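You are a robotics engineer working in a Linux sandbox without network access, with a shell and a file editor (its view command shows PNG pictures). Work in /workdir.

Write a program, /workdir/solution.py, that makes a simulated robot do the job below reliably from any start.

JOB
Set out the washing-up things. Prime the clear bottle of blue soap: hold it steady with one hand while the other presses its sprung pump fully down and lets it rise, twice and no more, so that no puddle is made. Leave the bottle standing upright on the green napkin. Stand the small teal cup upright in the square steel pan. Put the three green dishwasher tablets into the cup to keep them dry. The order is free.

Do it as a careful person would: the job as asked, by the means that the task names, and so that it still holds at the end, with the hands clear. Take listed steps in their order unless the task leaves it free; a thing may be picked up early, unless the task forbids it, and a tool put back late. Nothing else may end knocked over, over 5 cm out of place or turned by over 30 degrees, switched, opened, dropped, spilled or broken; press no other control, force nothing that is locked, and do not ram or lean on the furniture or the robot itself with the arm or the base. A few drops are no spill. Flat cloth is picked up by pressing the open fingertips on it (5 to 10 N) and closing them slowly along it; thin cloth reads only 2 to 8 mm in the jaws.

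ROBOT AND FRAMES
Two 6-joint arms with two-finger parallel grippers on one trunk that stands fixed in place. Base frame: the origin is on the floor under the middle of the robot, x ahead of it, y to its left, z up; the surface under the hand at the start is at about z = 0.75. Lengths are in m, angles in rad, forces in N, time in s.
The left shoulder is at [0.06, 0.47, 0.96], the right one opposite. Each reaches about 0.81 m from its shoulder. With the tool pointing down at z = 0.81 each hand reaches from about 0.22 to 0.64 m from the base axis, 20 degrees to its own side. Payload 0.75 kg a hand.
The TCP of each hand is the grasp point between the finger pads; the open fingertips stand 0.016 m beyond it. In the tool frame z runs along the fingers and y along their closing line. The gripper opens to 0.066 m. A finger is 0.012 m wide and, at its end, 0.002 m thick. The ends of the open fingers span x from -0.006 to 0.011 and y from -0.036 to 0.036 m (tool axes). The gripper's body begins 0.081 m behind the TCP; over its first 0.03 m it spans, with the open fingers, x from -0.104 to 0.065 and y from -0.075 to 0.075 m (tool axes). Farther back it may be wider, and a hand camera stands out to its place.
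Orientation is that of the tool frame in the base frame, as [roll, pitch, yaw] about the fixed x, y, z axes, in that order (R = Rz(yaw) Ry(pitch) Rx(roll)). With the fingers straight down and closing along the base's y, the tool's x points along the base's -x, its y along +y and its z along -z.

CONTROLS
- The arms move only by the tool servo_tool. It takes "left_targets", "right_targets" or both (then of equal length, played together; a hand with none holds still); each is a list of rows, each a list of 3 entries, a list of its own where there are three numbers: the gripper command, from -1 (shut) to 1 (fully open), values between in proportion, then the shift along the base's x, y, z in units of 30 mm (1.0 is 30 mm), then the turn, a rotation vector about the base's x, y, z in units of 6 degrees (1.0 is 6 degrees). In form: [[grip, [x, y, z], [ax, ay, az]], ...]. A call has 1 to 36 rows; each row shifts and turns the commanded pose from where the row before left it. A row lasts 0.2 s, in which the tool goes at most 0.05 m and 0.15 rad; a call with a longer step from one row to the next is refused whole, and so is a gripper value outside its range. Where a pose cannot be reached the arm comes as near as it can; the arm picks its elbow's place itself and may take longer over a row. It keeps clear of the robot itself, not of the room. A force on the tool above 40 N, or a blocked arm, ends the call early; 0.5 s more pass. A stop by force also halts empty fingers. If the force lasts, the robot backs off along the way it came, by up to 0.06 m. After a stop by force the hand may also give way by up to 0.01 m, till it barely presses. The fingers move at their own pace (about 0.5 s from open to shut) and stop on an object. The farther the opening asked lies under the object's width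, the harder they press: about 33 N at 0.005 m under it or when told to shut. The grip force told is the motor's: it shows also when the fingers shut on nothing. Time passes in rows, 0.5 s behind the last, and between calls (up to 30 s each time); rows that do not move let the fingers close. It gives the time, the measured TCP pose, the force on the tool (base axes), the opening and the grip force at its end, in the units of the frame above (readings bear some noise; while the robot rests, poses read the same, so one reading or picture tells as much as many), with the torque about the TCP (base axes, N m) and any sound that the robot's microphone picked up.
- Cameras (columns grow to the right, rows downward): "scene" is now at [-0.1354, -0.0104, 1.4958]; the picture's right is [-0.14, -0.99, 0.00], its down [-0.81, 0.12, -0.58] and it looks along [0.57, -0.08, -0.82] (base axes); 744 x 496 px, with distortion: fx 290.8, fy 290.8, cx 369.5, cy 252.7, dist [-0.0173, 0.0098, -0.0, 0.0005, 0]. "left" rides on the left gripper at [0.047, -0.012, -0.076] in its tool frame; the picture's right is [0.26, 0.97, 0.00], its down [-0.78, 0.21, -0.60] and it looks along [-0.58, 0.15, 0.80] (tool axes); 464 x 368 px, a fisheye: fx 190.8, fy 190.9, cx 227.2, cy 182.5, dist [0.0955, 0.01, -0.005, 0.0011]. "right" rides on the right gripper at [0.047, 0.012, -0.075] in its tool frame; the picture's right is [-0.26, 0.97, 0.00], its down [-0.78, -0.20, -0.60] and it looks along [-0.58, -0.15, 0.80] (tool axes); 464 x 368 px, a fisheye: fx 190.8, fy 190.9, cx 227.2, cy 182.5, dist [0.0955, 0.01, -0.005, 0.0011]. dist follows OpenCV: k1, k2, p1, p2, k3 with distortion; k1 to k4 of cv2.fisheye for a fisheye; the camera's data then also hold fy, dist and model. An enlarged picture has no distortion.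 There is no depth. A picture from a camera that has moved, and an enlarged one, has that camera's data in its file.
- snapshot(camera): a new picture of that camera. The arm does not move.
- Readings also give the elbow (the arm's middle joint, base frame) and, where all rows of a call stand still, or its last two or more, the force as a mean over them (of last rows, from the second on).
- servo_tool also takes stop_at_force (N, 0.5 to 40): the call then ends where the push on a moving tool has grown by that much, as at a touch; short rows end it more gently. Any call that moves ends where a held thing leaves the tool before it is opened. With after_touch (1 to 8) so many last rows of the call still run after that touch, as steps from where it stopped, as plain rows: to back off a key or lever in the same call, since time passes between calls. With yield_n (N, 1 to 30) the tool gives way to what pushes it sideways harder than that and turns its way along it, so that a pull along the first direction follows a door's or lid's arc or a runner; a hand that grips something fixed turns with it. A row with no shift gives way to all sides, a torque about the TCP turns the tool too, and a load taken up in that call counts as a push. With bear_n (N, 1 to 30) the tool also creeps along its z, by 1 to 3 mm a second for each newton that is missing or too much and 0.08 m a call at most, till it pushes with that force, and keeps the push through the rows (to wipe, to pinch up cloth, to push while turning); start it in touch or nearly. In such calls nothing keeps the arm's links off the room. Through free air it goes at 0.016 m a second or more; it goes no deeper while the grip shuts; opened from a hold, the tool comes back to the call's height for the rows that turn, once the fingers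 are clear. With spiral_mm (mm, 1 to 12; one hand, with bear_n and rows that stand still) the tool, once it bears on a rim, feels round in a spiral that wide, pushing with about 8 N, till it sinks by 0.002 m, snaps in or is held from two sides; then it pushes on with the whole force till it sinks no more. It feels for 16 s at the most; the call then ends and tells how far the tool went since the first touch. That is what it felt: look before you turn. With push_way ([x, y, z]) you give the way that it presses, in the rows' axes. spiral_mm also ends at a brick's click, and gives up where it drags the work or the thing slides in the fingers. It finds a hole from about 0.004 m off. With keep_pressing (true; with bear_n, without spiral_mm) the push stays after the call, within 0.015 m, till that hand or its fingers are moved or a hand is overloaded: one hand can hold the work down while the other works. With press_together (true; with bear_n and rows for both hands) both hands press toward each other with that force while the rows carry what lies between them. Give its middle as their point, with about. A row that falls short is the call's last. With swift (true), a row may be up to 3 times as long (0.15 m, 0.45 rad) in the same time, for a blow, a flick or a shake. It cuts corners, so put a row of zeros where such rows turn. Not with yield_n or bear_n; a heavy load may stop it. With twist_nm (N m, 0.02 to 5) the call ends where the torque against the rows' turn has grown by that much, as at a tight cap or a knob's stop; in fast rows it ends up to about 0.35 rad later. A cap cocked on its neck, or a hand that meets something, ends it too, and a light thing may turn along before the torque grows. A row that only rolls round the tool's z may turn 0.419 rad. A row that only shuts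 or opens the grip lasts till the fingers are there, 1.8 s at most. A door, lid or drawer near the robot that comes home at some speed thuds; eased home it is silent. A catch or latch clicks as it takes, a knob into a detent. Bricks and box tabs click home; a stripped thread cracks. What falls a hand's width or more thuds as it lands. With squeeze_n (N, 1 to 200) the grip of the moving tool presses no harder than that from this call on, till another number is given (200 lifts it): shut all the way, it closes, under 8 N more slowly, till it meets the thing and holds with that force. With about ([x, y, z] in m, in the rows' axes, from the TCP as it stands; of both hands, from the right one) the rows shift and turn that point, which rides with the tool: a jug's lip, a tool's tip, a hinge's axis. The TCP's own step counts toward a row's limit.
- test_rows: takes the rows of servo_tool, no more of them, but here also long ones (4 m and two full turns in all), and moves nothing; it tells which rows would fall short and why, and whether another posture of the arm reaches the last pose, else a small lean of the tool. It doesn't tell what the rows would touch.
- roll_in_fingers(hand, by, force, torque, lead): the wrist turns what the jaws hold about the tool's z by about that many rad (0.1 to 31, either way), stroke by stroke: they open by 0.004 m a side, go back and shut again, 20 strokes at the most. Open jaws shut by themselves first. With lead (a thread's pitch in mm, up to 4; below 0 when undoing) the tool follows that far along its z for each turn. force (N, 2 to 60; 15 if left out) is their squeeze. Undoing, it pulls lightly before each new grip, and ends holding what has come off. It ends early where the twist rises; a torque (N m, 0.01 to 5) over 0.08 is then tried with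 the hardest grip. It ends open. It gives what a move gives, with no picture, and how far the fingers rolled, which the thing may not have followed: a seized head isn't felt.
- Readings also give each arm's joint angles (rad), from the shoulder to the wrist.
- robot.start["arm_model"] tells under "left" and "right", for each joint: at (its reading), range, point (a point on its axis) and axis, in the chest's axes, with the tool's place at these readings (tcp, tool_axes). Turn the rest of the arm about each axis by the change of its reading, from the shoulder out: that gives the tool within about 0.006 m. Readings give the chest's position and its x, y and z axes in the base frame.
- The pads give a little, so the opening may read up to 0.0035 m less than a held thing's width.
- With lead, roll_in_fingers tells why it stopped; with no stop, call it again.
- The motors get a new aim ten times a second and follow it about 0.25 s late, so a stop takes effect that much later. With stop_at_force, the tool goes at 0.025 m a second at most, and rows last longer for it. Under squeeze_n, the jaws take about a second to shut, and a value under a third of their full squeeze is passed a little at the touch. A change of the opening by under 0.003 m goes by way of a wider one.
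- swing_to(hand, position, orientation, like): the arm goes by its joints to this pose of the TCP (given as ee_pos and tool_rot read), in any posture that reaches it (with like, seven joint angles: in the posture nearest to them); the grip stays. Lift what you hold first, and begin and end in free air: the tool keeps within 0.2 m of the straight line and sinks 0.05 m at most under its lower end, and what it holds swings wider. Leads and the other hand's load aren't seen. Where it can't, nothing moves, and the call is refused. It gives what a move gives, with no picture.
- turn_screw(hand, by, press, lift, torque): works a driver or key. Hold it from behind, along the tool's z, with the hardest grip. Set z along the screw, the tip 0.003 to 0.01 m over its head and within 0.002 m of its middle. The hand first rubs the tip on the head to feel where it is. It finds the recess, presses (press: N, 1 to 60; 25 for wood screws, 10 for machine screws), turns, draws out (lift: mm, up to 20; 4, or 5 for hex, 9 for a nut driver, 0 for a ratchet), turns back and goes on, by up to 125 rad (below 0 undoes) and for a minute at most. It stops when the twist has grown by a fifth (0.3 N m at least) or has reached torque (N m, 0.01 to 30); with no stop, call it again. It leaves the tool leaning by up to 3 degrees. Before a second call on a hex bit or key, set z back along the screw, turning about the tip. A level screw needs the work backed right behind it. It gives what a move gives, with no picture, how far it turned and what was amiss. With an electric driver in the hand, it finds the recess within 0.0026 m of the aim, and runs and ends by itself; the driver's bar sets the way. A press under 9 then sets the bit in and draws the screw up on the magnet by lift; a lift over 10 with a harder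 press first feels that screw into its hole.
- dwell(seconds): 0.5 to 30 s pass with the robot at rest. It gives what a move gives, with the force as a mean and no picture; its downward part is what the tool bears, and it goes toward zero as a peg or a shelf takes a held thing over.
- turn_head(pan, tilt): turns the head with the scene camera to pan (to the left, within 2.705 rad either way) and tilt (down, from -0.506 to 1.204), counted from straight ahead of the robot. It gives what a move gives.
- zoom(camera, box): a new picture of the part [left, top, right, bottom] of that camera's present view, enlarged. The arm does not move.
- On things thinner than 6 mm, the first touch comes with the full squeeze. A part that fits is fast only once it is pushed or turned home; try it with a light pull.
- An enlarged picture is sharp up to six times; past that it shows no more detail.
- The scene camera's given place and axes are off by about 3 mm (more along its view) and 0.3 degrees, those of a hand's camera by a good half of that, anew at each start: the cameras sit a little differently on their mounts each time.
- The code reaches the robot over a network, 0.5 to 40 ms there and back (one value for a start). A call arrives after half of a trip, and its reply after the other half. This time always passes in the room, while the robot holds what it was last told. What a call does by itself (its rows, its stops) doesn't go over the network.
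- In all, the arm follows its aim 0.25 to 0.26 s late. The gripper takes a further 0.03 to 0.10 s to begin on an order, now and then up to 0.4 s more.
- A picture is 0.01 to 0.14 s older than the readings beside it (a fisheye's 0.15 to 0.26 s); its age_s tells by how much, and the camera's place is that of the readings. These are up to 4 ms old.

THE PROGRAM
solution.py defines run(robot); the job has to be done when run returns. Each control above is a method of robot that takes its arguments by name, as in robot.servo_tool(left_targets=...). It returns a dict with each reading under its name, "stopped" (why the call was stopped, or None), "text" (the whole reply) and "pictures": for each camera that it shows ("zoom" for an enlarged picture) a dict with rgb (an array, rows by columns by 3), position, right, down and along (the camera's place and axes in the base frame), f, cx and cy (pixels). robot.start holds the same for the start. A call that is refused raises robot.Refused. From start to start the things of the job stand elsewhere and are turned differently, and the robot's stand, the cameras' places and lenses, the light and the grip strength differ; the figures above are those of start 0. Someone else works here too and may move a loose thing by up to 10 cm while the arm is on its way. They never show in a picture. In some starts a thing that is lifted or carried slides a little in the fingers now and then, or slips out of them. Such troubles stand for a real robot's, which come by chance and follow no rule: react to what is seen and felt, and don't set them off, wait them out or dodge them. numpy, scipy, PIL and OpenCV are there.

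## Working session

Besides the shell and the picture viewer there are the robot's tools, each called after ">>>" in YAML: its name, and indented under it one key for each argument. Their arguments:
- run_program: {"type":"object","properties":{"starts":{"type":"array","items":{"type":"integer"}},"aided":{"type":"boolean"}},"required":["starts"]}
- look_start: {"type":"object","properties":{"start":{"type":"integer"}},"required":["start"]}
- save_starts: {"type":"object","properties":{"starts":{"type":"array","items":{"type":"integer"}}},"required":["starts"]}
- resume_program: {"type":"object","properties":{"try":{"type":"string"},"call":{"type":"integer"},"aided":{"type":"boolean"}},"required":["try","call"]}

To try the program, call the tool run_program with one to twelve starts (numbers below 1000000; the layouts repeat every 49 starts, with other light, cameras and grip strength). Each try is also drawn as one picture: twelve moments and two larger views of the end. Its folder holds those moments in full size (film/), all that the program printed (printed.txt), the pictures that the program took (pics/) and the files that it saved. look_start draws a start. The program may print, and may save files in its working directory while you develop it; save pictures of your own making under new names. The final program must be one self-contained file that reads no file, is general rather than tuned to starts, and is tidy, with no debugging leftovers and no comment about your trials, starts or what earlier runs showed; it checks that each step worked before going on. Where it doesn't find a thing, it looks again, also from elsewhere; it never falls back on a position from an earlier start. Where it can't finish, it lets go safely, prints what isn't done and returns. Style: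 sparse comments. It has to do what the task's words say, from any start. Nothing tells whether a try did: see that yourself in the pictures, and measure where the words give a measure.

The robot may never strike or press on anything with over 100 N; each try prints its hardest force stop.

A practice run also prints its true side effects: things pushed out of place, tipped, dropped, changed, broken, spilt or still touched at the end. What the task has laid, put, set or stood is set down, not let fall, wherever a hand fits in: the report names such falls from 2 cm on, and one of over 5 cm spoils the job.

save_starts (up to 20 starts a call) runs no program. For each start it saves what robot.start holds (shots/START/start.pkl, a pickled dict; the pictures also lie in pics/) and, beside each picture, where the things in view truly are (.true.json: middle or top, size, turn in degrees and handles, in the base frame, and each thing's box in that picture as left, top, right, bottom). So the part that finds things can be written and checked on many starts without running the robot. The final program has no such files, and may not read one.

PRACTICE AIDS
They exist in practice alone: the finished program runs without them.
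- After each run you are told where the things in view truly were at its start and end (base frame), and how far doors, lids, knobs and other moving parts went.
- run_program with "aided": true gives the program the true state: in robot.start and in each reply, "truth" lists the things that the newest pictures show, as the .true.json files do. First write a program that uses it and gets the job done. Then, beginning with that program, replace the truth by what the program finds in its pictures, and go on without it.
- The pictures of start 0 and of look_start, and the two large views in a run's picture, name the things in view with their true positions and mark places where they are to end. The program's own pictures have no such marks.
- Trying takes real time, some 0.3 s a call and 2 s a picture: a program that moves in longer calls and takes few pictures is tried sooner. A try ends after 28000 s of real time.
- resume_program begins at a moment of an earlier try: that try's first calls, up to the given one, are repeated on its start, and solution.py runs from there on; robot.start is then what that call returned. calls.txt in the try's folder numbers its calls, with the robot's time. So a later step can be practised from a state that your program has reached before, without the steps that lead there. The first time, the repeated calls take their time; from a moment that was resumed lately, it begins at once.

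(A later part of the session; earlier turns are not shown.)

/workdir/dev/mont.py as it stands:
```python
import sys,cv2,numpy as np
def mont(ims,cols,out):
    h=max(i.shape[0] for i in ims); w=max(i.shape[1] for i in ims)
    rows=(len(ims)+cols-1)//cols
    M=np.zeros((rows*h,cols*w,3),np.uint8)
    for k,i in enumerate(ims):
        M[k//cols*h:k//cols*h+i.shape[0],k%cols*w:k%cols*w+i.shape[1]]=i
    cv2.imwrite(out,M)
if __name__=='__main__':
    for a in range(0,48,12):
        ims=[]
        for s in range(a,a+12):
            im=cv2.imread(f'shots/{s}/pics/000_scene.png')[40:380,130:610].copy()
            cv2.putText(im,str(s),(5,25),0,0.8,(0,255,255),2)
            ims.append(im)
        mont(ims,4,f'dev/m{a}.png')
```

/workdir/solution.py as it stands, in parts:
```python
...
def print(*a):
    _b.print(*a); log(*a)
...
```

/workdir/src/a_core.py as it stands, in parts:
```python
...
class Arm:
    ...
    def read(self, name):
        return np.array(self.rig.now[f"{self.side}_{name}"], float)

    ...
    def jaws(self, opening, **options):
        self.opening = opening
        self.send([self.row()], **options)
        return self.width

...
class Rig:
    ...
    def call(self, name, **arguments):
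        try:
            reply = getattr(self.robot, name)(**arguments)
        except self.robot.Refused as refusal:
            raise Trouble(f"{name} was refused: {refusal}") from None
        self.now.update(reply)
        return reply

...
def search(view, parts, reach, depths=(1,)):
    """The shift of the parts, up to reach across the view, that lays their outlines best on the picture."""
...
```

>>> run_program:
  starts: [1007,1013,1017,1044,1045,1010]

```text
start 1007: the program ran to its end; ended at 302 s after 289 calls; force stops 0; side effects: none; picture: runs/037_start1007/film.png
truly, at the start (base frame, m): hand soap bottle middle [0.527, 0.064, 0.828], turned 173.0 degrees; hand soap pump middle [0.528, 0.068, 0.928], slid to -0.0 (shut 0.0, open 0.013); green napkin middle [0.52, -0.16, 0.75], its own corners [[0.647, 0.009, 0.75], [0.35, -0.033, 0.75], [0.392, -0.33, 0.75], [0.689, -0.288, 0.75]], 100% lying open; brush cup middle [0.4, 0.35, 0.788], turned 180.0 degrees; cakepan top [0.55, 0.24, 0.754], turned 180.0 degrees; dishwasher tablet middle [0.415, 0.232, 0.758], turned -28.0 degrees; dishwasher tablet middle [0.267, 0.114, 0.758], turned 49.0 degrees; dishwasher tablet middle [0.346, 0.109, 0.758], turned -130.0 degrees; bunch of keys middle [0.4, -0.18, 0.754], turned -150.0 degrees; cake pan middle [0.55, 0.24, 0.772], turned 180.0 degrees
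truly, at the end (base frame, m): hand soap bottle middle [0.52, -0.156, 0.829], turned 91.0 degrees; hand soap pump middle [0.524, -0.156, 0.929], slid to -0.0 (shut 0.0, open 0.013); green napkin middle [0.52, -0.16, 0.75], its own corners [[0.647, 0.009, 0.75], [0.35, -0.033, 0.75], [0.392, -0.33, 0.75], [0.689, -0.288, 0.75]], 100% lying open; brush cup middle [0.547, 0.245, 0.792], turned 177.0 degrees; cakepan top [0.55, 0.24, 0.754], turned 180.0 degrees; dishwasher tablet middle [0.546, 0.248, 0.798], turned -17.0 degrees; dishwasher tablet middle [0.546, 0.246, 0.766], turned 161.0 degrees; dishwasher tablet middle [0.546, 0.246, 0.782], turned -17.0 degrees; bunch of keys middle [0.4, -0.18, 0.754], turned -150.0 degrees
truly, parts that move: hand soap pump slides from 0 (shut) to 13 (open) mm: -0 at the start, -0 to 13 on the way, -0 at the end
Done.

start 1013: the program ran to its end; ended at 243 s after 249 calls; force stops 0; side effects: none; picture: runs/037_start1013/film.png
truly, at the start (base frame, m): hand soap bottle middle [0.541, -0.036, 0.828], turned 12.0 degrees; hand soap pump middle [0.542, -0.04, 0.928], slid to -0.0 (shut 0.0, open 0.013); green napkin middle [0.62, -0.26, 0.75], its own corners [[0.747, -0.091, 0.75], [0.45, -0.133, 0.75], [0.492, -0.429, 0.75], [0.789, -0.388, 0.75]], 100% lying open; brush cup middle [0.5, 0.25, 0.788], turned 180.0 degrees; cakepan top [0.65, 0.14, 0.754], turned -180.0 degrees; dishwasher tablet middle [0.389, 0.075, 0.758], turned 106.0 degrees; dishwasher tablet middle [0.317, 0.034, 0.758], turned 152.0 degrees; dishwasher tablet middle [0.446, 0.008, 0.758], turned -176.0 degrees
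truly, at the end (base frame, m): hand soap bottle middle [0.625, -0.265, 0.829], turned -29.0 degrees; hand soap pump middle [0.623, -0.268, 0.929], slid to -0.0 (shut 0.0, open 0.013); green napkin middle [0.614, -0.255, 0.75], its own corners [[0.747, -0.094, 0.75], [0.451, -0.131, 0.75], [0.493, -0.426, 0.75], [0.775, -0.373, 0.75]], 98% lying open; brush cup middle [0.607, 0.16, 0.792], turned -160.0 degrees; cakepan top [0.65, 0.14, 0.754], turned 180.0 degrees; dishwasher tablet middle [0.607, 0.156, 0.782], turned 176.0 degrees; dishwasher tablet middle [0.605, 0.16, 0.766], turned 177.0 degrees; dishwasher tablet middle [0.607, 0.161, 0.798], turned -3.0 degrees; bunch of keys middle [0.5, -0.28, 0.754], turned -151.0 degrees
truly, parts that move: hand soap pump slides from 0 (shut) to 13 (open) mm: -0 at the start, -0 to 13 on the way, -0 at the end
Done.

start 1017: the program ran to its end; ended at 408 s after 386 calls; force stops 0; side effects: none; picture: runs/037_start1017/film.png
truly, at the start (base frame, m): hand soap bottle middle [0.586, -0.04, 0.828], turned -105.0 degrees; hand soap pump middle [0.582, -0.039, 0.928], slid to -0.0 (shut 0.0, open 0.013); green napkin middle [0.62, -0.26, 0.75], its own corners [[0.747, -0.091, 0.75], [0.45, -0.133, 0.75], [0.492, -0.43, 0.75], [0.789, -0.388, 0.75]], 100% lying open; brush cup middle [0.5, 0.25, 0.788], turned 180.0 degrees; cakepan top [0.65, 0.14, 0.754], turned 180.0 degrees; dishwasher tablet middle [0.464, 0.058, 0.758], turned -135.0 degrees; dishwasher tablet middle [0.325, 0.028, 0.758], turned -3.0 degrees; dishwasher tablet middle [0.424, -0.003, 0.758], turned -160.0 degrees; bunch of keys middle [0.5, -0.28, 0.754], turned -150.0 degrees
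truly, at the end (base frame, m): hand soap bottle middle [0.633, -0.245, 0.829], turned -32.0 degrees; hand soap pump middle [0.631, -0.248, 0.929], slid to -0.0 (shut 0.0, open 0.013); green napkin middle [0.62, -0.26, 0.75], its own corners [[0.747, -0.091, 0.75], [0.45, -0.133, 0.75], [0.492, -0.429, 0.75], [0.788, -0.388, 0.75]], 100% lying open; brush cup middle [0.603, 0.161, 0.792], turned -162.0 degrees; cakepan top [0.65, 0.14, 0.754], turned 180.0 degrees; dishwasher tablet middle [0.602, 0.158, 0.782], turned 169.0 degrees; dishwasher tablet middle [0.602, 0.162, 0.766], turned -6.0 degrees; dishwasher tablet middle [0.6, 0.162, 0.798], turned 5.0 degrees; bunch of keys middle [0.5, -0.28, 0.754], turned -150.0 degrees
truly, parts that move: hand soap pump slides from 0 (shut) to 13 (open) mm: -0 at the start, -0 to 13 on the way, -0 at the end
Looking again: the bottle is not held.
Looking again: the bottle is not held.
Done.

start 1044: the program ran to its end; ended at 308 s after 303 calls; force stops 0; side effects: none; picture: runs/037_start1044/film.png
truly, at the start (base frame, m): hand soap bottle middle [0.559, -0.034, 0.828], turned -167.0 degrees; hand soap pump middle [0.558, -0.03, 0.928], slid to -0.0 (shut 0.0, open 0.013); green napkin middle [0.52, -0.26, 0.75], its own corners [[0.647, -0.091, 0.75], [0.35, -0.133, 0.75], [0.392, -0.429, 0.75], [0.689, -0.388, 0.75]], 100% lying open; brush cup middle [0.4, 0.25, 0.788], turned 180.0 degrees; cakepan top [0.55, 0.14, 0.754], turned -180.0 degrees; dishwasher tablet middle [0.337, 0.07, 0.758], turned -171.0 degrees; dishwasher tablet middle [0.287, 0.011, 0.758], turned -82.0 degrees; dishwasher tablet middle [0.363, -0.012, 0.758], turned -176.0 degrees; cake pan middle [0.55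, 0.14, 0.772], turned -180.0 degrees
truly, at the end (base frame, m): hand soap bottle middle [0.52, -0.263, 0.829], turned 109.0 degrees; hand soap pump middle [0.524, -0.262, 0.929], slid to -0.0 (shut 0.0, open 0.013); green napkin middle [0.52, -0.26, 0.75], its own corners [[0.647, -0.091, 0.75], [0.35, -0.133, 0.75], [0.392, -0.429, 0.75], [0.689, -0.388, 0.75]], 100% lying open; brush cup middle [0.513, 0.168, 0.792], turned 161.0 degrees; cakepan top [0.55, 0.14, 0.754], turned 180.0 degrees; dishwasher tablet middle [0.514, 0.169, 0.766], turned 118.0 degrees; dishwasher tablet middle [0.514, 0.17, 0.782], turned -48.0 degrees; dishwasher tablet middle [0.515, 0.172, 0.798], turned -35.0 degrees; bunch of keys middle [0.4, -0.28, 0.754], turned -150.0 degrees
truly, parts that move: hand soap pump slides from 0 (shut) to 13 (open) mm: -0 at the start, -0 to 13 on the way, -0 at the end
Looking again: the cup is not in the fingers.
Done.

start 1045: the program ran to its end; ended at 293 s after 282 calls; force stops 0; side effects: none; picture: runs/037_start1045/film.png
truly, at the start (base frame, m): hand soap bottle middle [0.583, 0.059, 0.828], turned 178.0 degrees; hand soap pump middle [0.583, 0.063, 0.928], slid to -0.0 (shut 0.0, open 0.013); green napkin middle [0.52, -0.16, 0.75], its own corners [[0.647, 0.009, 0.75], [0.35, -0.033, 0.75], [0.392, -0.329, 0.75], [0.689, -0.288, 0.75]], 100% lying open; brush cup middle [0.4, 0.35, 0.788], turned 180.0 degrees; cakepan top [0.55, 0.24, 0.754], turned -180.0 degrees; dishwasher tablet middle [0.335, 0.228, 0.758], turned -85.0 degrees; dishwasher tablet middle [0.244, 0.117, 0.758], turned -74.0 degrees; dishwasher tablet middle [0.336, 0.082, 0.758], turned 96.0 degrees
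truly, at the end (base frame, m): hand soap bottle middle [0.586, -0.148, 0.829], turned -172.0 degrees; hand soap pump middle [0.586, -0.144, 0.929], slid to -0.0 (shut 0.0, open 0.013); green napkin middle [0.522, -0.164, 0.75], its own corners [[0.651, 0.001, 0.75], [0.373, -0.031, 0.75], [0.39, -0.329, 0.75], [0.687, -0.295, 0.75]], 100% lying open; brush cup middle [0.549, 0.246, 0.792], turned 179.0 degrees; cakepan top [0.55, 0.24, 0.754], turned 180.0 degrees; dishwasher tablet middle [0.55, 0.244, 0.798], turned -19.0 degrees; dishwasher tablet middle [0.548, 0.243, 0.766], turned -29.0 degrees; dishwasher tablet middle [0.548, 0.247, 0.782], turned 161.0 degrees; bunch of keys middle [0.402, -0.181, 0.754], turned -152.0 degrees
truly, parts that move: hand soap pump slides from 0 (shut) to 13 (open) mm: -0 at the start, -0 to 13 on the way, -0 at the end
Done.

start 1010: the program ran to its end; ended at 285 s after 286 calls; force stops 0; side effects: none; picture: runs/037_start1010/film.png
truly, at the start (base frame, m): hand soap bottle middle [0.574, 0.014, 0.828], turned -120.0 degrees; hand soap pump middle [0.571, 0.016, 0.928], slid to -0.0 (shut 0.0, open 0.013); green napkin middle [0.57, -0.21, 0.75], its own corners [[0.697, -0.041, 0.75], [0.4, -0.083, 0.75], [0.442, -0.379, 0.75], [0.739, -0.338, 0.75]], 100% lying open; brush cup middle [0.45, 0.3, 0.788], turned 180.0 degrees; cakepan top [0.6, 0.19, 0.754], turned -180.0 degrees; dishwasher tablet middle [0.362, 0.18, 0.758], turned 125.0 degrees; dishwasher tablet middle [0.27, 0.126, 0.758], turned 85.0 degrees; dishwasher tablet middle [0.406, 0.073, 0.758], turned -119.0 degrees; bunch of keys middle [0.45, -0.23, 0.754], turned -150.0 degrees
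truly, at the end (base frame, m): hand soap bottle middle [0.572, -0.21, 0.829], turned -30.0 degrees; hand soap pump middle [0.57, -0.214, 0.929], slid to -0.0 (shut 0.0, open 0.013); green napkin middle [0.57, -0.21, 0.75], its own corners [[0.697, -0.041, 0.75], [0.4, -0.083, 0.75], [0.442, -0.379, 0.75], [0.739, -0.338, 0.75]], 100% lying open; brush cup middle [0.557, 0.208, 0.792], turned -178.0 degrees; cakepan top [0.6, 0.19, 0.754], turned 180.0 degrees; dishwasher tablet middle [0.558, 0.208, 0.766], turned 156.0 degrees; dishwasher tablet middle [0.556, 0.206, 0.782], turned 155.0 degrees; dishwasher tablet middle [0.555, 0.207, 0.798], turned -23.0 degrees; bunch of keys middle [0.45, -0.23, 0.754], turned -150.0 degrees
truly, parts that move: hand soap pump slides from 0 (shut) to 13 (open) mm: -0 at the start, -0 to 13 on the way, -0 at the end
Done.
```

```bash
cd /workdir; for s in 1017 1044 1045; do echo == $s; grep -E "^(SURVEY|CARRY|PRIME|LAY|Looking|STOP)|SOUND|HIGHF|PLACE" runs/037_start$s/trace.txt | sed -E "s/'cup.*'nap'/nap/; s/\[\(.*gap/gap/" | cut -c1-130; done
```

```text
== 1017
SURVEY s001 {'bot': '580 -42 166', nap: '616 -262 8'} ['320 26 0 h16', '458 56 48 h16', '418 -4 16 h16'] gap 33.9
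SURVEY s011 {'bot': '580 -42 166', nap: '616 -262 8'} ['458 56 48 h16', '418 -4 16 h16'] gap 33.9
SURVEY s021 {'bot': '581 -42 165', nap: '616 -262 8'} ['418 -4 16 h16'] gap 33.9
   HIGHF servo_tool c95 left [ 18.2 -29.4  -4.4] stretch 0.576
SURVEY s031 {'bot': '581 -42 165', nap: '616 -262 8'} [] gap 33.9
CARRY t=120 call 115 the bottle right lift 0.025 to [360. -50.] turn -5
  PLACE bot None
   HIGHF servo_tool c133 right [20.4 26.1 -8.8] stretch 0.573
SURVEY s040 {'bot': '366 -58 159', nap: '616 -262 8'} [] gap 48.4
CARRY t=167 call 151 the bottle right lift 0.025 to [465.7 -90.2] turn 119
SURVEY s048 {'bot': '465 -71 280', nap: '616 -262 8'} [] gap 20.8
CARRY t=201 call 181 the bottle right lift 0.025 to [490.3 -86.5] turn -2
SURVEY s056 {'bot': '486 -83 279', nap: '616 -261 8'} [] gap 5.7
PRIME t=229 call 209 
Looking again: the bottle is not held.
SURVEY s062 {'bot': '486 -83 278', nap: '616 -261 8'} [] gap 5.7
PRIME t=257 call 237 
Looking again: the bottle is not held.
SURVEY s070 {'bot': '486 -83 278', nap: '616 -261 8'} [] gap 5.6
PRIME t=286 call 269 
  PLACE bot [-0.3 -0.1]
SURVEY s080 {'bot': '486 -83 278', nap: '616 -261 8'} [] gap 5.7
CARRY t=342 call 326 the bottle right lift 0.025 to [ 616.1 -261.4] turn -38
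SURVEY s088 {'bot': '628 -245 238', nap: '617 -262 8'} [] gap -174.5
CARRY t=371 call 354 the cup left lift 0.063 to [606.4 159.5] turn 20
SURVEY s095 {'bot': '628 -245 238', nap: '617 -262 8'} [] gap -174.5
== 1044
SURVEY s001 {'bot': '559 -32 103', nap: '520 -259 8'} ['362 -10 0 h16', '336 72 8 h16', '286 14 100 h16'] gap 30.2
SURVEY s011 {'bot': '559 -32 103', nap: '520 -259 8'} ['362 -10 0 h16', '286 14 100 h16'] gap 30.2
SURVEY s021 {'bot': '559 -32 103', nap: '520 -259 8'} ['362 -10 0 h16'] gap 30.2
SURVEY s032 {'bot': '559 -32 103', nap: '520 -259 8'} [] gap 30.2
CARRY t=101 call 109 the bottle right lift 0.025 to [360. -50.] turn 17
SURVEY s040 {'bot': '357 -54 120', nap: '520 -259 8'} [] gap 37.4
CARRY t=140 call 142 the bottle right lift 0.025 to [ 316.9 -187. ] turn -112
SURVEY s048 {'bot': '317 -183 10', nap: '520 -259 8'} [] gap 2.0
PRIME t=175 call 170 
  PLACE bot [0.6 0. ]
SURVEY s058 {'bot': '317 -183 10', nap: '520 -259 8'} [] gap 1.9
CARRY t=228 call 227 the bottle right lift 0.025 to [ 520.1 -259.3] turn 10
SURVEY s066 {'bot': '520 -262 19', nap: '520 -259 8'} [] gap -186.0
CARRY t=259 call 255 the cup left lift 0.063 to [525.1 159. ] turn -0
Looking again: the cup is not in the fingers.
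SURVEY s070 {'bot': '521 -262 19', nap: '520 -259 8'} [] gap -186.1
CARRY t=278 call 274 the cup left lift 0.063 to [512.9 167.3] turn -0
SURVEY s077 {'bot': '521 -262 19', nap: '520 -259 8'} [] gap -186.0
== 1045
SURVEY s001 {'bot': '591 54 86', nap: '526 -166 8'} ['342 78 100 h16', '342 224 96 h16', '250 114 108 h16'] gap 20.0
SURVEY s011 {'bot': '591 54 86', nap: '526 -166 8'} ['342 78 96 h16', '342 224 96 h16'] gap 20.0
SURVEY s021 {'bot': '591 54 86', nap: '526 -166 8'} ['342 224 96 h16'] gap 20.0
SURVEY s031 {'bot': '591 54 86', nap: '526 -166 8'} [] gap 20.0
CARRY t=100 call 104 the bottle left lift 0.025 to [360. -50.] turn -26
SURVEY s039 {'bot': '356 -49 61', nap: '526 -167 8'} [] gap -36.7
CARRY t=146 call 137 the bottle right lift 0.025 to [323.2 -93.7] turn -53
SURVEY s047 {'bot': '320 -92 7', nap: '528 -169 7'} [] gap 8.8
PRIME t=178 call 166 
  PLACE bot [ 0.7 -0.1]
SURVEY s056 {'bot': '320 -92 7', nap: '528 -169 7'} [] gap 8.7
CARRY t=231 call 222 the bottle right lift 0.025 to [ 528.2 -169.4] turn -7
SURVEY s064 {'bot': '593 -154 95', nap: '528 -170 7'} [] gap -122.2
CARRY t=261 call 251 the cup left lift 0.063 to [558.4 237.2] turn -0
SURVEY s071 {'bot': '593 -154 95', nap: '528 -170 7'} [] gap -122.4
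```

```bash
cd /workdir; awk '/^PRIME/{f=1} /^FETCH/{f=0} f' runs/037_start1017/trace.txt | grep -E "PRIME|pump|FINAL|press|Looking" | cut -c1-150 | head -40; echo; awk '/^CARRY/{n++} n==2' runs/037_start1045/trace.txt | head -40 | cut -c1-150
```

```text
PRIME t=229 call 209 
  FINAL bot err [-3.2  1.2  5.4] q 0.75 pitch 24 stretch 0.543
 l press[10] c226 p [501.2 -59.5 927.4] w 60.0 g 0.1 F [-8.3  7.3 13.1] | 
  pump depth -1.6 tips [-0.4  0.3 24.2] Fh [-8.3  7.3 13.1] 
Looking again: the bottle is not held.
PRIME t=257 call 237 
  FINAL bot err [ 0.9 -3.5  6.8] q 0.80 pitch 24 stretch 0.542
 l press[10] c258 p [505.3 -55.2 926.9] w 60.0 g 0.0 F [-2.5  3.  13. ] | 
  pump depth -1.4 tips [-4.1  4.8 23.9] Fh [-2.5  3.  13. ] 
Looking again: the bottle is not held.
PRIME t=286 call 269 
  FINAL bot err [-2.4 -0.4  0.1] q 0.73 pitch 30 stretch 0.475
 r press[10] c284 p [486.5 -94.3 906.9] w 60.4 g 0.0 F [-6.3 -4.1 14.3] | 
  pump depth -1.6 tips [-0.4 -3.8 19.4] Fh [-6.3 -4.1 14.3] 
  FINAL bot err [ 0.3 -3.6  0.1] q 0.81 pitch 32 stretch 0.547
 l press[12] c298 p [498.4 -69.9 955.5] w 0.0 g 25.1 F [ 3.9 -4.  11.5] | 
  pump depth 11.0 tips [ 0.5 -4.8 19.3] Fh [-3.  -2.2 12.4] 
  pump depth -1.6 tips [ 0.7 -4.9 19.3] Fh [-1.5 -1.6 12.5] 
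 l press[12] c306 p [499.3 -65.8 958.5] w 0.0 g 25.6 F [ 6.5 -5.5  7.9] | 
  pump depth 8.0 tips [ 0.9 -5.  19.3] Fh [-1.2 -1.2 12.8] 
 l press[18] c308 p [502.4 -68.2 953.9] w 0.0 g 25.2 F [ 5.4 -5.5 17.8] | 
  pump depth 12.1 tips [ 1.  -5.  19.4] Fh [-0.3 -1.  14. ] 
  pump depth -1.4 tips [ 0.8 -5.3 19.3] Fh [-0.4 -0.6 14.8] 
  FINAL bot err [-1.6 -1.7  2.8] q 0.71 pitch 62 stretch 0.535
 r press[2.0, 2.6] c348 p [ 619.9 -253.   930. ] w 38.8 g 33.5 F [-2.2 -0.5  3.5] | 
  FINAL cup err [-0.2  0.8 -1.1] q 0.93 pitch 69 stretch 0.421
 l press[2.0, 2.6] c376 p [581.1 156.3 826.9] w 4.9 g 33.1 F [ 0.  -0.2  5.8] | 

CARRY t=146 call 137 the bottle right lift 0.025 to [323.2 -93.7] turn -53
 r jaws[0.06] c138 p [ 280.5 -399.8 1097.3] w 60.0 g 0.0 F [5.9 2.4 5.2] | 
 r go c140 off [-0.6  0.7 -3. ] w 60.0 | 
  d040 see bot jump [-0.5 -6.4 -1.3] lean/yaw [-3.  -1.3 -0. ] q 0.91
 r go c142 off [ 0.5 -2.7  1.3] w 60.0 | 
  d041 see bot jump [ 0.3 -0.4 -4. ] lean/yaw [-4.  -1.2 -0. ] q 0.94
 r go c144 off [-0.7 -1.4  0.8] w 60.0 | 
  d042 see bot jump [-1.3  2.6 -1.1] lean/yaw [-3.9 -0.9  0. ] q 0.86
 r go c146 off [-2.   1.2  0.4] w 60.0 | 
  d043 see bot jump [-0.8  2.9  1.8] lean/yaw [-3.4 -0.7 -0. ] q 0.75
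 r go c148 off [ 1.7 -0.8 -0.6] w 60.0 | 
  FINAL bot err [ 0.3 -1.  -3.6] q 0.81 pitch 83 stretch 0.518
 r jaws[0.0] c150 p [357.7 -45.6 923. ] w 37.5 g 29.0 F [ 8.7 11.5 11.6] | 
 r go c152 off [-1.2  3.  -2. ] w 37.5 | 
  HOVER off [-1.2  3.  -2. ] stretch 0.529 dt 1.6
  d044 INHAND bot [ 0.8 -0.9  4.6] lean [-0.2  0.7] q 0.79 
 r go c154 off [ 0.1 -1.7  2.6] w 37.5 | 
  HOVER off [ 0.1 -1.7  2.6] stretch 0.501 dt 1.7
  d045 INHAND bot [ 0.2 -0.6  4.1] lean [-0.   0.8] q 0.75 
 r go c156 off [-0.2 -1.1  2.7] w 37.5 | 
  HOVER off [-0.2 -1.1  2.7] stretch 0.483 dt 1.6
  d046 INHAND bot [-0.2 -0.   3.4] lean [0.3 0.9] q 0.67 
 r press[2.0, 2.6] c159 p [322.8 -91.5 925.5] w 37.5 g 28.9 F [-0.1  1.1  4.1] | 
 r jaws[0.06] c160 p [323.1 -91.7 925.4] w 60.3 g 0.0 F [-0.5  0.1  2.5] | 
 r rise[0.008] c162 p [322.  -94.6 935. ] w 60.3 g 0.0 F [-1.1 -1.5 -8.8] | 
 r go c163 off [-0.9  1.5 -1.6] w 60.3 | 
 r go c164 off [0.5 1.1 0.5] w 60.3 | 
SURVEY s047 {'bot': '320 -92 7', 'cup': '406 348 0', 'pan': '558 237 -0', 'nap': '528 -169 7'} [] [([405.3, -194.5], 40)] gap 8.8
   truth 
PRIME t=178 call 166 
 l jaws[0.0] c167 p [ 280.9  399.9 1095.2] w 0.0 g 19.8 F [-1.2  1.5 -3.4] | 
 r jaws[0.06] c168 p [ 282.6 -398.9 1095.7] w 60.3 g 0.0 F [6.9 2.9 3.7] | 
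 r go c172 off [ 1.5 -1.2 -0. ] w 60.3 | 
  d048 see bot jump [ 3.  10.6 12.6] lean/yaw [-1.  -2.9  0. ] q 0.86
 r go c174 off [-0.1  0.4 -2.3] w 60.3 | 
  d049 see bot jump [ 4.5  5.8 -3. ] lean/yaw [-1.1 -3.   0. ] q 0.85
 r go c176 off [-0.  -0.1  0.2] w 60.3 | 
  d050 see bot jump [-3.9 -1.9  0.6] lean/yaw [-1.4 -3.1 -0. ] q 0.83
 r go c178 off [ 0.3  0.1 -0.1] w 60.3 | 
  d051 see bot jump [-0.5 -0.2 -3.4] lean/yaw [-1.1 -2.8  0. ] q 0.83
```

```bash
cd /workdir; awk '/^CARRY/{n++} n==3' runs/037_start1045/trace.txt | head -32 | cut -c1-130; echo; awk '/^CARRY/{n++} n==4' runs/037_start1044/trace.txt | head -24 | cut -c1-130; echo;  awk '/^PRIME/{n++} n==1' runs/037_start1017/trace.txt | head -24 | cut -c1-130
```

```text
CARRY t=231 call 222 the bottle right lift 0.025 to [ 528.2 -169.4] turn -7
 r jaws[0.06] c223 p [ 281.1 -399.9 1092. ] w 60.3 g 0.1 F [-0.9  1.2 -7.1] | 
 r go c225 off [-1.   0.1 -0.5] w 60.3 | 
  d057 see bot jump [ 1.7 -4.  -3.6] lean/yaw [-3.  -0.8 -0. ] q 0.89
 r go c227 off [-0.3 -0.8  0.9] w 60.3 | 
  d058 see bot jump [-0.9  1.   0.4] lean/yaw [-3.3 -0.3  0. ] q 0.77
 r go c229 off [-0.5 -0.6 -0.8] w 60.3 | 
  d059 see bot jump [-0.2  1.4  2.6] lean/yaw [-3.2 -0.5 -0. ] q 0.71
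 r go c231 off [-0.4  0.2 -0.1] w 60.3 | 
  d060 see bot jump [-1.   1.2 -4.5] lean/yaw [-3.1 -0.3 -0. ] q 0.69
 r go c233 off [0.2 0.4 1.5] w 60.3 | 
  FINAL bot err [-0.2 -0.4 -2.6] q 0.66 pitch 70 stretch 0.447
 r jaws[0.0] c235 p [323.2 -88.1 926.3] w 37.5 g 29.6 F [ 3.   5.4 10.8] | 
 r go c237 off [2.  1.8 1.2] w 37.5 | 
  HOVER off [2.  1.8 1.2] stretch 0.458 dt 1.8
  d061 INHAND bot [ 0.  -0.8  3.6] lean [-0.2 -0.2] q 0.71 
 r go c239 off [-1.2 -2.3 -3.2] w 37.5 | 
  HOVER off [-1.2 -2.3 -3.2] stretch 0.537 dt 2.4
  d062 INHAND bot [-0.1 -0.7  3.2] lean [-0.2 -0.2] q 0.73 
 r go c241 off [ 0.9  1.4 -3.6] w 37.5 | 
  HOVER off [ 0.9  1.4 -3.6] stretch 0.534 dt 2.4
  d063 INHAND bot [-0.  -0.7  3.6] lean [-0.2 -0.2] q 0.72 
 r press[2.0, 2.6] c244 p [ 530.  -167.1  926.2] w 37.5 g 28.7 F [2.1 0.4 4. ] | 
 r jaws[0.06] c245 p [ 529.9 -167.1  925.9] w 59.4 g 0.0 F [4.3 3.  4.2] | 
 r rise[0.008] c247 p [ 527.5 -168.5  936.2] w 59.4 g 0.0 F [-10.9  -8.3  -5.9] | 
 r go c248 off [ 2.7 -0.1 -2. ] w 59.4 | 
 r go c249 off [0.3 1.6 0.6] w 59.4 | 
SURVEY s064 {'bot': '593 -154 95', 'cup': '406 348 0', 'pan': '558 237 -0', 'nap': '528 -170 7'} [] [([374.0, -59.0], 23), ([407.6
   truth 

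CARRY t=259 call 255 the cup left lift 0.063 to [525.1 159. ] turn -0
 l jaws[0.02] c256 p [ 279.5  400.1 1097.9] w 19.8 g 0.0 F [ 1.4 -0.7  2.5] | 
 l go c259 off [-0.8 -1.3 -0.5] w 19.8 | 
  d067 see cup jump [ 3.5 -3.6  2.8] lean/yaw [ 0.4 -0.8 -0. ] q 0.90
 l go c261 off [ 0.6  2.  -0.4] w 19.8 | 
  d068 see cup jump [-0.5 -1.9 -2.4] lean/yaw [ 1. -2. -0.] q 1.00
 l go c263 off [-0.3  1.   1.6] w 19.8 | 
  d069 see cup jump [-2.2 -1.6 -0.1] lean/yaw [ 1.5 -2.6  0. ] q 1.00
 l go c265 off [-0.7 -0.7 -0.3] w 19.8 | 
  FINAL cup err [ 0.8 -0.3  0. ] q 0.97 pitch 87 stretch 0.380
 l jaws[0.0] c267 p [379.1 266.2 825.4] w 4.6 g 33.5 F [ 5.1 -2.1 10.1] | 
 l go c268 off [ 2.  -2.9  1.7] w 0.0 | 
Looking again: the cup is not in the fingers.
 l jaws[0.02] c269 p [378.5 260.8 893.1] w 20.1 g 0.0 F [-1.4 -0.6 -7.6] | 
 l rise[0.01] c270 p [377.8 261.3 906.3] w 20.1 g 0.1 F [-0.6 -0.1 -9.4] | 
 l go c271 off [-0.4 -2.3 -0.1] w 20.1 | 
SURVEY s070 {'bot': '521 -262 19', 'cup': '347 284 0', 'pan': '550 142 -0', 'nap': '520 -259 8'} [] [([400.3, -287.4], 41)] gap -1
   truth 

PRIME t=229 call 209 
 r jaws[0.0] c210 p [ 282.4 -399.2 1095.2] w 0.0 g 23.2 F [4.9 1.3 0.3] | 
 l jaws[0.06] c211 p [ 280.2  399.4 1096.5] w 60.0 g 0.0 F [1.7 0.  0.9] | 
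 l go c214 off [ 1.4 -0.2  0.8] w 60.0 | 
  d057 see bot jump [19.9  3.8 11.8] lean/yaw [-2.8  0.2 -0. ] q 0.84
 l go c216 off [-0.9  0.5 -0.9] w 60.0 | 
  d058 see bot jump [3.8 3.2 2.6] lean/yaw [-3.2  0.3 -0. ] q 0.89
 l go c218 off [-1.3  0.  -4.2] w 60.0 | 
  d059 see bot jump [-6.8 -6.5 -7.8] lean/yaw [-2.3  0.5 -0. ] q 0.83
 l go c220 off [-0.4  0.1 -2.6] w 60.0 | 
  d060 see bot jump [-5.1  2.1 -2.2] lean/yaw [-2.3  0.9 -0. ] q 0.81
 l go c222 off [-0.7  0.6  2.3] w 60.0 | 
  d061 see bot jump [ 3.2  0.7 -1.2] lean/yaw [-2.1  0.7  0. ] q 0.79
 l go c224 off [ 1.2 -1.   9. ] w 59.7 | 
  FINAL bot err [-3.2  1.2  5.4] q 0.75 pitch 24 stretch 0.543
 l press[10] c226 p [501.2 -59.5 927.4] w 60.0 g 0.1 F [-8.3  7.3 13.1] | 
  pump depth -1.6 tips [-0.4  0.3 24.2] Fh [-8.3  7.3 13.1] 
Looking again: the bottle is not held.
 l jaws[0.06] c228 p [501.2 -59.6 927.4] w 60.0 g 0.1 F [-7.1  7.1 12.2] | 
 l rise[0.01] c233 p [499.7 -56.5 944.6] w 60.0 g 0.2 F [-0.9  0.3 -8.3] | 
 l go c234 off [1.6 1.3 2.9] w 60.0 | 
SURVEY s062 {'bot': '486 -83 278', 'cup': '490 253 0', 'pan': '646 137 0', 'nap': '616 -261 8'} [] [([495.3, -289.6], 40)] gap 5.7
   truth 
```

```bash
cd /workdir; cat dev/show.py; python dev/show.py 037_start1045 4 400 'd06[0-3]*'
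```

```text
import sys,glob,cv2,numpy as np,os
sys.path.insert(0,'/workdir/dev')
from mont import mont
# show.py run cols width pattern...
run=glob.glob(f'/workdir/runs/{sys.argv[1]}*')[0]; cols=int(sys.argv[2]); W=int(sys.argv[3])
fs=[]
for pat in sys.argv[4:]: fs+=sorted(glob.glob(f'{run}/{pat}'))
ims=[]
for f in fs:
    im=cv2.imread(f); s=W/im.shape[1]; im=cv2.resize(im,None,fx=s,fy=s,interpolation=cv2.INTER_AREA if s<1 else cv2.INTER_CUBIC)
    cv2.putText(im,os.path.basename(f)[:-4],(4,14),0,0.5,(0,255,255),1); ims.append(im)
mont(ims,cols,'/workdir/dev/v.png'); print(len(ims))
4
```

View /workdir/dev/v.png

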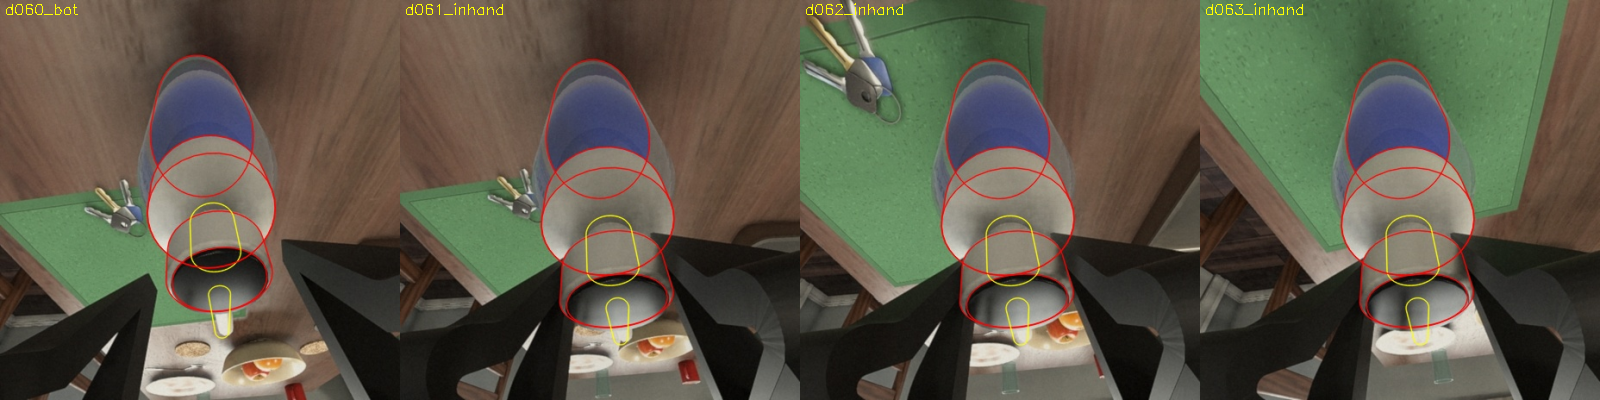

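```bash
cd /workdir; sed -n '240,253p' runs/037_start1045/calls.txt; cat src/a_core.py src/b_plan.py src/c_see.py src/d_job.py > solution.py; cat > dev/e19.py <<'E'

np.set_printoptions(precision=1,suppress=True)
class R2(Rig):
    def __init__(s, robot):
        s.robot=robot; s.start=robot.start; s.now=dict(robot.start); s.left,s.right=Arm(s,'left'),Arm(s,'right')
def tr(rig):
    return ['bot %s z%.1f t%s y%s'%(np.round(np.array(t['centre'][:2])*1e3),t['foot_top_z'][0]*1e3,t.get('tilt'),t.get('turn', t.get('yaw'))) for t in rig.now.get('truth',[]) if t['name']=='hand soap bottle']
def run(robot):
    rig=R2(robot)
    print([t for t in rig.now.get('truth',[]) if t['name']=='hand soap bottle'])
    for i in range(12):
        rig.call('snapshot',camera='scene'); print(i,'%.1f'%rig.now['time'],tr(rig)); rig.call('dwell',seconds=0.5)
E
cat dev/e19.py >> solution.py
```

```text
240 247.0 s zoom
241 249.4 s servo_tool
242 249.4 s zoom
243 250.4 s servo_tool
244 253.5 s servo_tool
245 254.4 s servo_tool
246 255.6 s servo_tool
247 256.7 s servo_tool
248 257.8 s servo_tool
249 259.3 s servo_tool
250 261.1 s swing_to
251 261.1 s zoom
252 264.9 s servo_tool
253 266.1 s swing_to
```

>>> resume_program:
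  try: "037_start1045"
  call: 245
  aided: true

```text
start 1045: the program ran to its end; ended at 267 s after 24 calls; force stops 0; side effects: hand soap is still touched; picture: runs/038_start1045/film.png
truly, at the start (base frame, m): hand soap bottle middle [0.583, 0.059, 0.828], turned 178.0 degrees; hand soap pump middle [0.583, 0.063, 0.928], slid to -0.0 (shut 0.0, open 0.013); green napkin middle [0.52, -0.16, 0.75], its own corners [[0.647, 0.009, 0.75], [0.35, -0.033, 0.75], [0.392, -0.329, 0.75], [0.689, -0.288, 0.75]], 100% lying open; brush cup middle [0.4, 0.35, 0.788], turned 180.0 degrees; cakepan top [0.55, 0.24, 0.754], turned -180.0 degrees; dishwasher tablet middle [0.335, 0.228, 0.758], turned -85.0 degrees; dishwasher tablet middle [0.244, 0.117, 0.758], turned -74.0 degrees; dishwasher tablet middle [0.336, 0.082, 0.758], turned 96.0 degrees
truly, at the end (base frame, m): hand soap bottle middle [0.507, -0.157, 0.829], turned 97.0 degrees; hand soap pump middle [0.511, -0.156, 0.929], slid to -0.0 (shut 0.0, open 0.013); green napkin middle [0.527, -0.17, 0.751], its own corners [[0.643, -0.002, 0.75], [0.391, -0.043, 0.75], [0.391, -0.327, 0.75], [0.687, -0.294, 0.75]], 95% lying open; brush cup middle [0.4, 0.35, 0.788], turned 180.0 degrees; cakepan top [0.55, 0.24, 0.754], turned -180.0 degrees; dishwasher tablet middle [0.401, 0.348, 0.794], turned -18.0 degrees; dishwasher tablet middle [0.399, 0.348, 0.762], turned -29.0 degrees; dishwasher tablet middle [0.399, 0.352, 0.778], turned 162.0 degrees; bunch of keys middle [0.408, -0.184, 0.756], turned -153.0 degrees; cork coaster middle [0.8, -0.12, 0.753], turned -180.0 degrees; orange middle [0.784, 0.071, 0.793], turned -180.0 degrees; fruit bowl middle [0.82, 0.06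, 0.788], turned -180.0 degrees; apple middle [0.856, 0.053, 0.793], turned 178.0 degrees; fork middle [0.93, -0.18, 0.756], turned 0.0 degrees; cake pan middle [0.55, 0.24, 0.772], turned -180.0 degrees
truly, parts that move: hand soap pump slides from 0 (shut) to 13 (open) mm: -0 at the start, -0 to 13 on the way, -0 at the end
[{'name': 'hand soap bottle', 'centre': [0.528, -0.168, 0.829], 'size': [0.078, 0.078, 0.157], 'yaw': 92.0, 'tilt': 0, 'foot_top_z': [0.75, 0.907]}]
0 254.4 ['bot [ 528. -168.] z750.0 t0 y92.0']
1 255.5 ['bot [ 528. -168.] z750.0 t0 y92.0']
2 256.5 ['bot [ 528. -168.] z750.0 t0 y92.0']
3 257.5 ['bot [ 507. -157.] z750.0 t0 y97.0']
4 258.5 ['bot [ 507. -157.] z750.0 t0 y97.0']
5 259.6 ['bot [ 507. -157.] z750.0 t0 y97.0']
6 260.6 ['bot [ 507. -157.] z750.0 t0 y97.0']
7 261.6 ['bot [ 507. -157.] z750.0 t0 y97.0']
8 262.6 ['bot [ 507. -157.] z750.0 t0 y97.0']
9 263.7 ['bot [ 507. -157.] z750.0 t0 y97.0']
10 264.7 ['bot [ 507. -157.] z750.0 t0 y97.0']
11 265.8 ['bot [ 507. -157.] z750.0 t0 y97.0']
```

```bash
cd /workdir; cat > dev/t11.py <<'E'
import glob,re,numpy as np
for f in sorted(glob.glob('/workdir/runs/0[23]*/trace.txt')):
    L=open(f).read().splitlines()
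    idx=[i for i,l in enumerate(L) if l.startswith('CARRY') and 'the bottle' in l]
    pr=[i for i,l in enumerate(L) if l.startswith('PRIME')]
    if not idx or not pr or idx[-1]<pr[-1]: continue
    seq=[]; bot=nap=None
    for l in L[:idx[-1]]:
        m=re.search(r'nap (-?\d+) (-?\d+) ([\d.]+)',l)
        if m: nap=np.array(m.groups(),float)
    if nap is None: continue
    on=False; nap0=nap; last=None
    for l in L[idx[-1]:]:
        if 'press[' in l and not on: on=True; F=re.search(r'F \[(.*?)\]',l).group(1).split()[-1]
        m=re.search(r'bot (-?\d+) (-?\d+) (\d+) t(\d+)',l)
        if m: bot=np.array(m.groups(),float)
        m=re.search(r'nap (-?\d+) (-?\d+) ([\d.]+)',l)
        if m: nap=np.array(m.groups(),float)
        if on and bot is not None:
            c,s=np.cos(np.radians(8)),np.sin(np.radians(8)); d=bot[:2]-nap0[:2]
            st=(round(c*d[0]+s*d[1]),round(c*d[1]-s*d[0]),int(bot[3]),round(np.hypot(*(nap-nap0)[:2])),nap[2])
            if last is None or max(abs(st[0]-last[0]),abs(st[1]-last[1]),abs(st[3]-last[3]))>2 or st[2]!=last[2] or st[4]!=last[4]:
                seq.append(l.split()[1 if l.startswith(' r') or l.startswith(' l') else 0][:5]+'(%d,%d t%d n%d %.2f)'%st); last=st
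    print(f[14:-10].replace('start',''),'F',F,*seq)
E
python dev/t11.py | cut -c1-200
```

```text
024_200 F 9. press(0,-1 t1 n1 1.00) jaws[(0,-1 t0 n1 1.00)
024_202 F 9.7 press(2,-6 t1 n0 1.00) jaws[(1,-1 t0 n1 1.00) rise[(3,-1 t0 n5 1.00)
024_205 F 7.3 press(8,1 t1 n0 1.00) rise[(6,3 t0 n0 1.00)
025_251 F 4.9 press(-1,-2 t1 n4 1.00) jaws[(-2,-3 t0 n5 1.00)
025_256 F 2.7 press(-1,5 t1 n0 1.00) jaws[(2,6 t0 n0 1.00) rise[(11,10 t3 n7 0.97) go(16,10 t0 n7 0.97)
025_261 F 5. press(6,-6 t1 n0 1.00) jaws[(6,-7 t0 n0 1.00)
025_271 F 5.1 press(6,-4 t1 n0 1.00) jaws[(7,-3 t0 n0 1.00)
029_248 F 5.9 press(1,5 t2 n0 1.00) jaws[(2,6 t0 n0 1.00)
029_249 F 5.9 press(-2,-4 t1 n0 1.00) jaws[(-2,-5 t0 n0 1.00)
029_265 F 2. press(-3,-5 t2 n0 1.00) jaws[(-4,-7 t0 n0 1.00)
029_272 F 3.7 press(7,-2 t2 n0 1.00) jaws[(8,-1 t0 n0 1.00)
029_275 F 7.7 press(0,1 t0 n0 1.00)
029_278 F 3.3 press(4,0 t1 n0 1.00) jaws[(4,0 t0 n0 1.00)
029_282 F 4.8 press(1,0 t0 n0 1.00)
029_286 F 6.5 press(5,-4 t2 n0 1.00) jaws[(5,-5 t0 n0 1.00)
033_295 F 6.3 press(2,-6 t2 n0 1.00) jaws[(3,-8 t0 n0 1.00)
033_310 F 4.3 press(5,-5 t1 n0 1.00) jaws[(5,-6 t0 n0 1.00)
033_312 F 6.3 press(-3,3 t1 n0 1.00) jaws[(-4,4 t0 n0 1.00) rise[(-11,10 t0 n5 1.00)
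033_321 F 4.4 press(8,-1 t3 n0 1.00) jaws[(9,-1 t0 n0 1.00)
033_327 F 4.2 press(3,-6 t1 n0 1.00) jaws[(3,-7 t0 n1 1.00)
033_331 F 4.3 press(1,4 t1 n0 1.00) jaws[(1,5 t0 n0 1.00) rise[(1,15 t0 n6 1.00)
034_272 F 4.4 press(-2,-2 t1 n0 1.00) jaws[(-3,-1 t0 n0 1.00) rise[(-2,3 t0 n2 1.00)
034_309 F 7.7 press(0,-6 t1 n0 1.00) jaws[(0,-7 t0 n0 1.00)
034_321 F 3.6 press(4,0 t2 n0 1.00) jaws[(5,0 t0 n0 1.00)
034_331 F 4. press(0,3 t1 n0 1.00) jaws[(1,4 t0 n0 1.00) rise[(13,15 t0 n3 1.00)
035_272 F 2.3 press(-14,3 t3 n0 1.00) jaws[(-12,4 t0 n0 1.00)
035_349 F 9.4 press(2,-7 t1 n0 1.00) jaws[(1,-6 t0 n0 1.00) rise[(-19,-4 t0 n7 0.98)
035_380 F 2.7 press(1,0 t0 n0 1.00)
036_272 F 5.5 press(3,1 t2 n0 1.00) jaws[(5,1 t0 n0 1.00)
```

```bash
cd /workdir; for r in 034_start331 035_start349 025_start256 033_start312 037_start1013; do echo $r $(awk '/^PRIME/{f=1} f&&/^CARRY/{g=1} g&&/press\[/{print; exit}' runs/$r/trace.txt | cut -c1-50); done; cat src/a_core.py src/b_plan.py src/c_see.py src/d_job.py > solution.py; cat > dev/e20.py <<'E'

np.set_printoptions(precision=1,suppress=True)
class R2(Rig):
    def __init__(s, robot):
        s.robot=robot; s.start=robot.start; s.now=dict(robot.start); s.left,s.right=Arm(s,'left'),Arm(s,'right')
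def tr(rig):
    return ' '.join(['bot %s t%s y%s'%(np.round(np.array(t['centre'][:2])*1e3),t.get('tilt'),t.get('yaw')) for t in rig.now.get('truth',[]) if t['name']=='hand soap bottle']+
      ['nap %s %s'%(np.round(np.array(t['centre'][:2])*1e3),t['lies_open']) for t in rig.now.get('truth',[]) if t['name']=='green napkin'])
def watch(rig,n,tag):
    last=None
    for i in range(n):
        rig.call('dwell',seconds=0.5); rig.call('snapshot',camera='scene'); s=tr(rig)
        if s!=last: print(tag,'%.1f'%rig.now['time'],s)
        last=s
def run(robot):
    rig=R2(robot); a=rig.right; a.opening=0
    watch(rig,7,'held')
    a.jaws(0.06)
    watch(rig,6,'open')
E
cat dev/e20.py >> solution.py
```

```text
034_start331 r press[2.0, 2.6] c142 p [ 614.8 -254.8 924.1] w
035_start349 r press[2.0, 2.6] c145 p [ 577. -216.8 925.3] w
025_start256 r press[2.0, 2.0] c113 p [ 519.6 -198.4 928.6] w
033_start312 r press[2.0, 2.6] c114 p [ 516.2 -254.7 925.6] w
037_start1013 r press[2.0, 2.6] c110 p [ 618.5 -255.1 921.7] w
```

>>> resume_program:
  try: "037_start1045"
  call: 244
  aided: true

```text
start 1045: the program ran to its end; ended at 268 s after 27 calls; force stops 0; side effects: hand soap tipped; picture: runs/039_start1045/film.png
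truly, at the start (base frame, m): hand soap bottle middle [0.583, 0.059, 0.828], turned 178.0 degrees; hand soap pump middle [0.583, 0.063, 0.928], slid to -0.0 (shut 0.0, open 0.013); green napkin middle [0.52, -0.16, 0.75], its own corners [[0.647, 0.009, 0.75], [0.35, -0.033, 0.75], [0.392, -0.329, 0.75], [0.689, -0.288, 0.75]], 100% lying open; brush cup middle [0.4, 0.35, 0.788], turned 180.0 degrees; cakepan top [0.55, 0.24, 0.754], turned -180.0 degrees; dishwasher tablet middle [0.335, 0.228, 0.758], turned -85.0 degrees; dishwasher tablet middle [0.244, 0.117, 0.758], turned -74.0 degrees; dishwasher tablet middle [0.336, 0.082, 0.758], turned 96.0 degrees
truly, at the end (base frame, m): hand soap bottle middle [0.742, -0.239, 0.789], turned -143.0 degrees; green napkin middle [0.516, -0.159, 0.751], its own corners [[0.652, 0.0, 0.75], [0.373, -0.031, 0.75], [0.392, -0.329, 0.75], [0.666, -0.276, 0.75]], 94% lying open; brush cup middle [0.4, 0.35, 0.788], turned 180.0 degrees; cakepan top [0.55, 0.24, 0.754], turned -180.0 degrees; dishwasher tablet middle [0.401, 0.348, 0.794], turned -18.0 degrees; dishwasher tablet middle [0.399, 0.348, 0.762], turned -29.0 degrees; dishwasher tablet middle [0.399, 0.352, 0.778], turned 162.0 degrees; bunch of keys middle [0.402, -0.181, 0.754], turned -152.0 degrees; cork coaster middle [0.8, -0.12, 0.753], turned -180.0 degrees; orange middle [0.784, 0.071, 0.793], turned -180.0 degrees; fruit bowl middle [0.82, 0.06, 0.788], turned -180.0 degrees; apple middle [0.856, 0.053, 0.793], turned 178.0 degrees; fork middle [0.93, -0.18, 0.756], turned 0.0 degrees; cake pan middle [0.55, 0.24, 0.772], turned -180.0 degrees
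truly, parts that move: hand soap pump slides from 0 (shut) to 13 (open) mm: -0 at the start, -0 to 13 on the way, -0 at the end
held 254.5 bot [ 527. -168.] t1 y91.0 nap [ 522. -163.] 1.0
open 262.7 bot [ 528. -168.] t0 y92.0 nap [ 522. -163.] 1.0
open 263.7 bot [ 713. -261.] t90 y36.0 nap [ 516. -159.] 0.94
open 264.7 bot [ 742. -239.] t90 y-143.0 nap [ 516. -159.] 0.94
```

```bash
cd /workdir; cat src/a_core.py src/b_plan.py src/c_see.py src/d_job.py > solution.py; python - <<'E'
s=open('/workdir/dev/e20.py').read()
s=s[:s.index('def run(')]+'''
import time
def run(robot):
    rig=R2(robot); a=rig.right; a.opening=0
    a.jaws(0.06); last=None
    print([t for t in rig.now.get('truth',[]) if t['name']=='green napkin'])
    for i in range(36):
        time.sleep(0.1)
        r=rig.call('zoom',camera='scene',box=[370,130,520,260]); s=tr(rig)
        if s!=last: print(i,'%.2f'%rig.now['time'],s,a.p*1e3,a.read('force'))
        last=s
'''
open('/workdir/solution.py','a').write(s)
E
```

```text
(no output)
```

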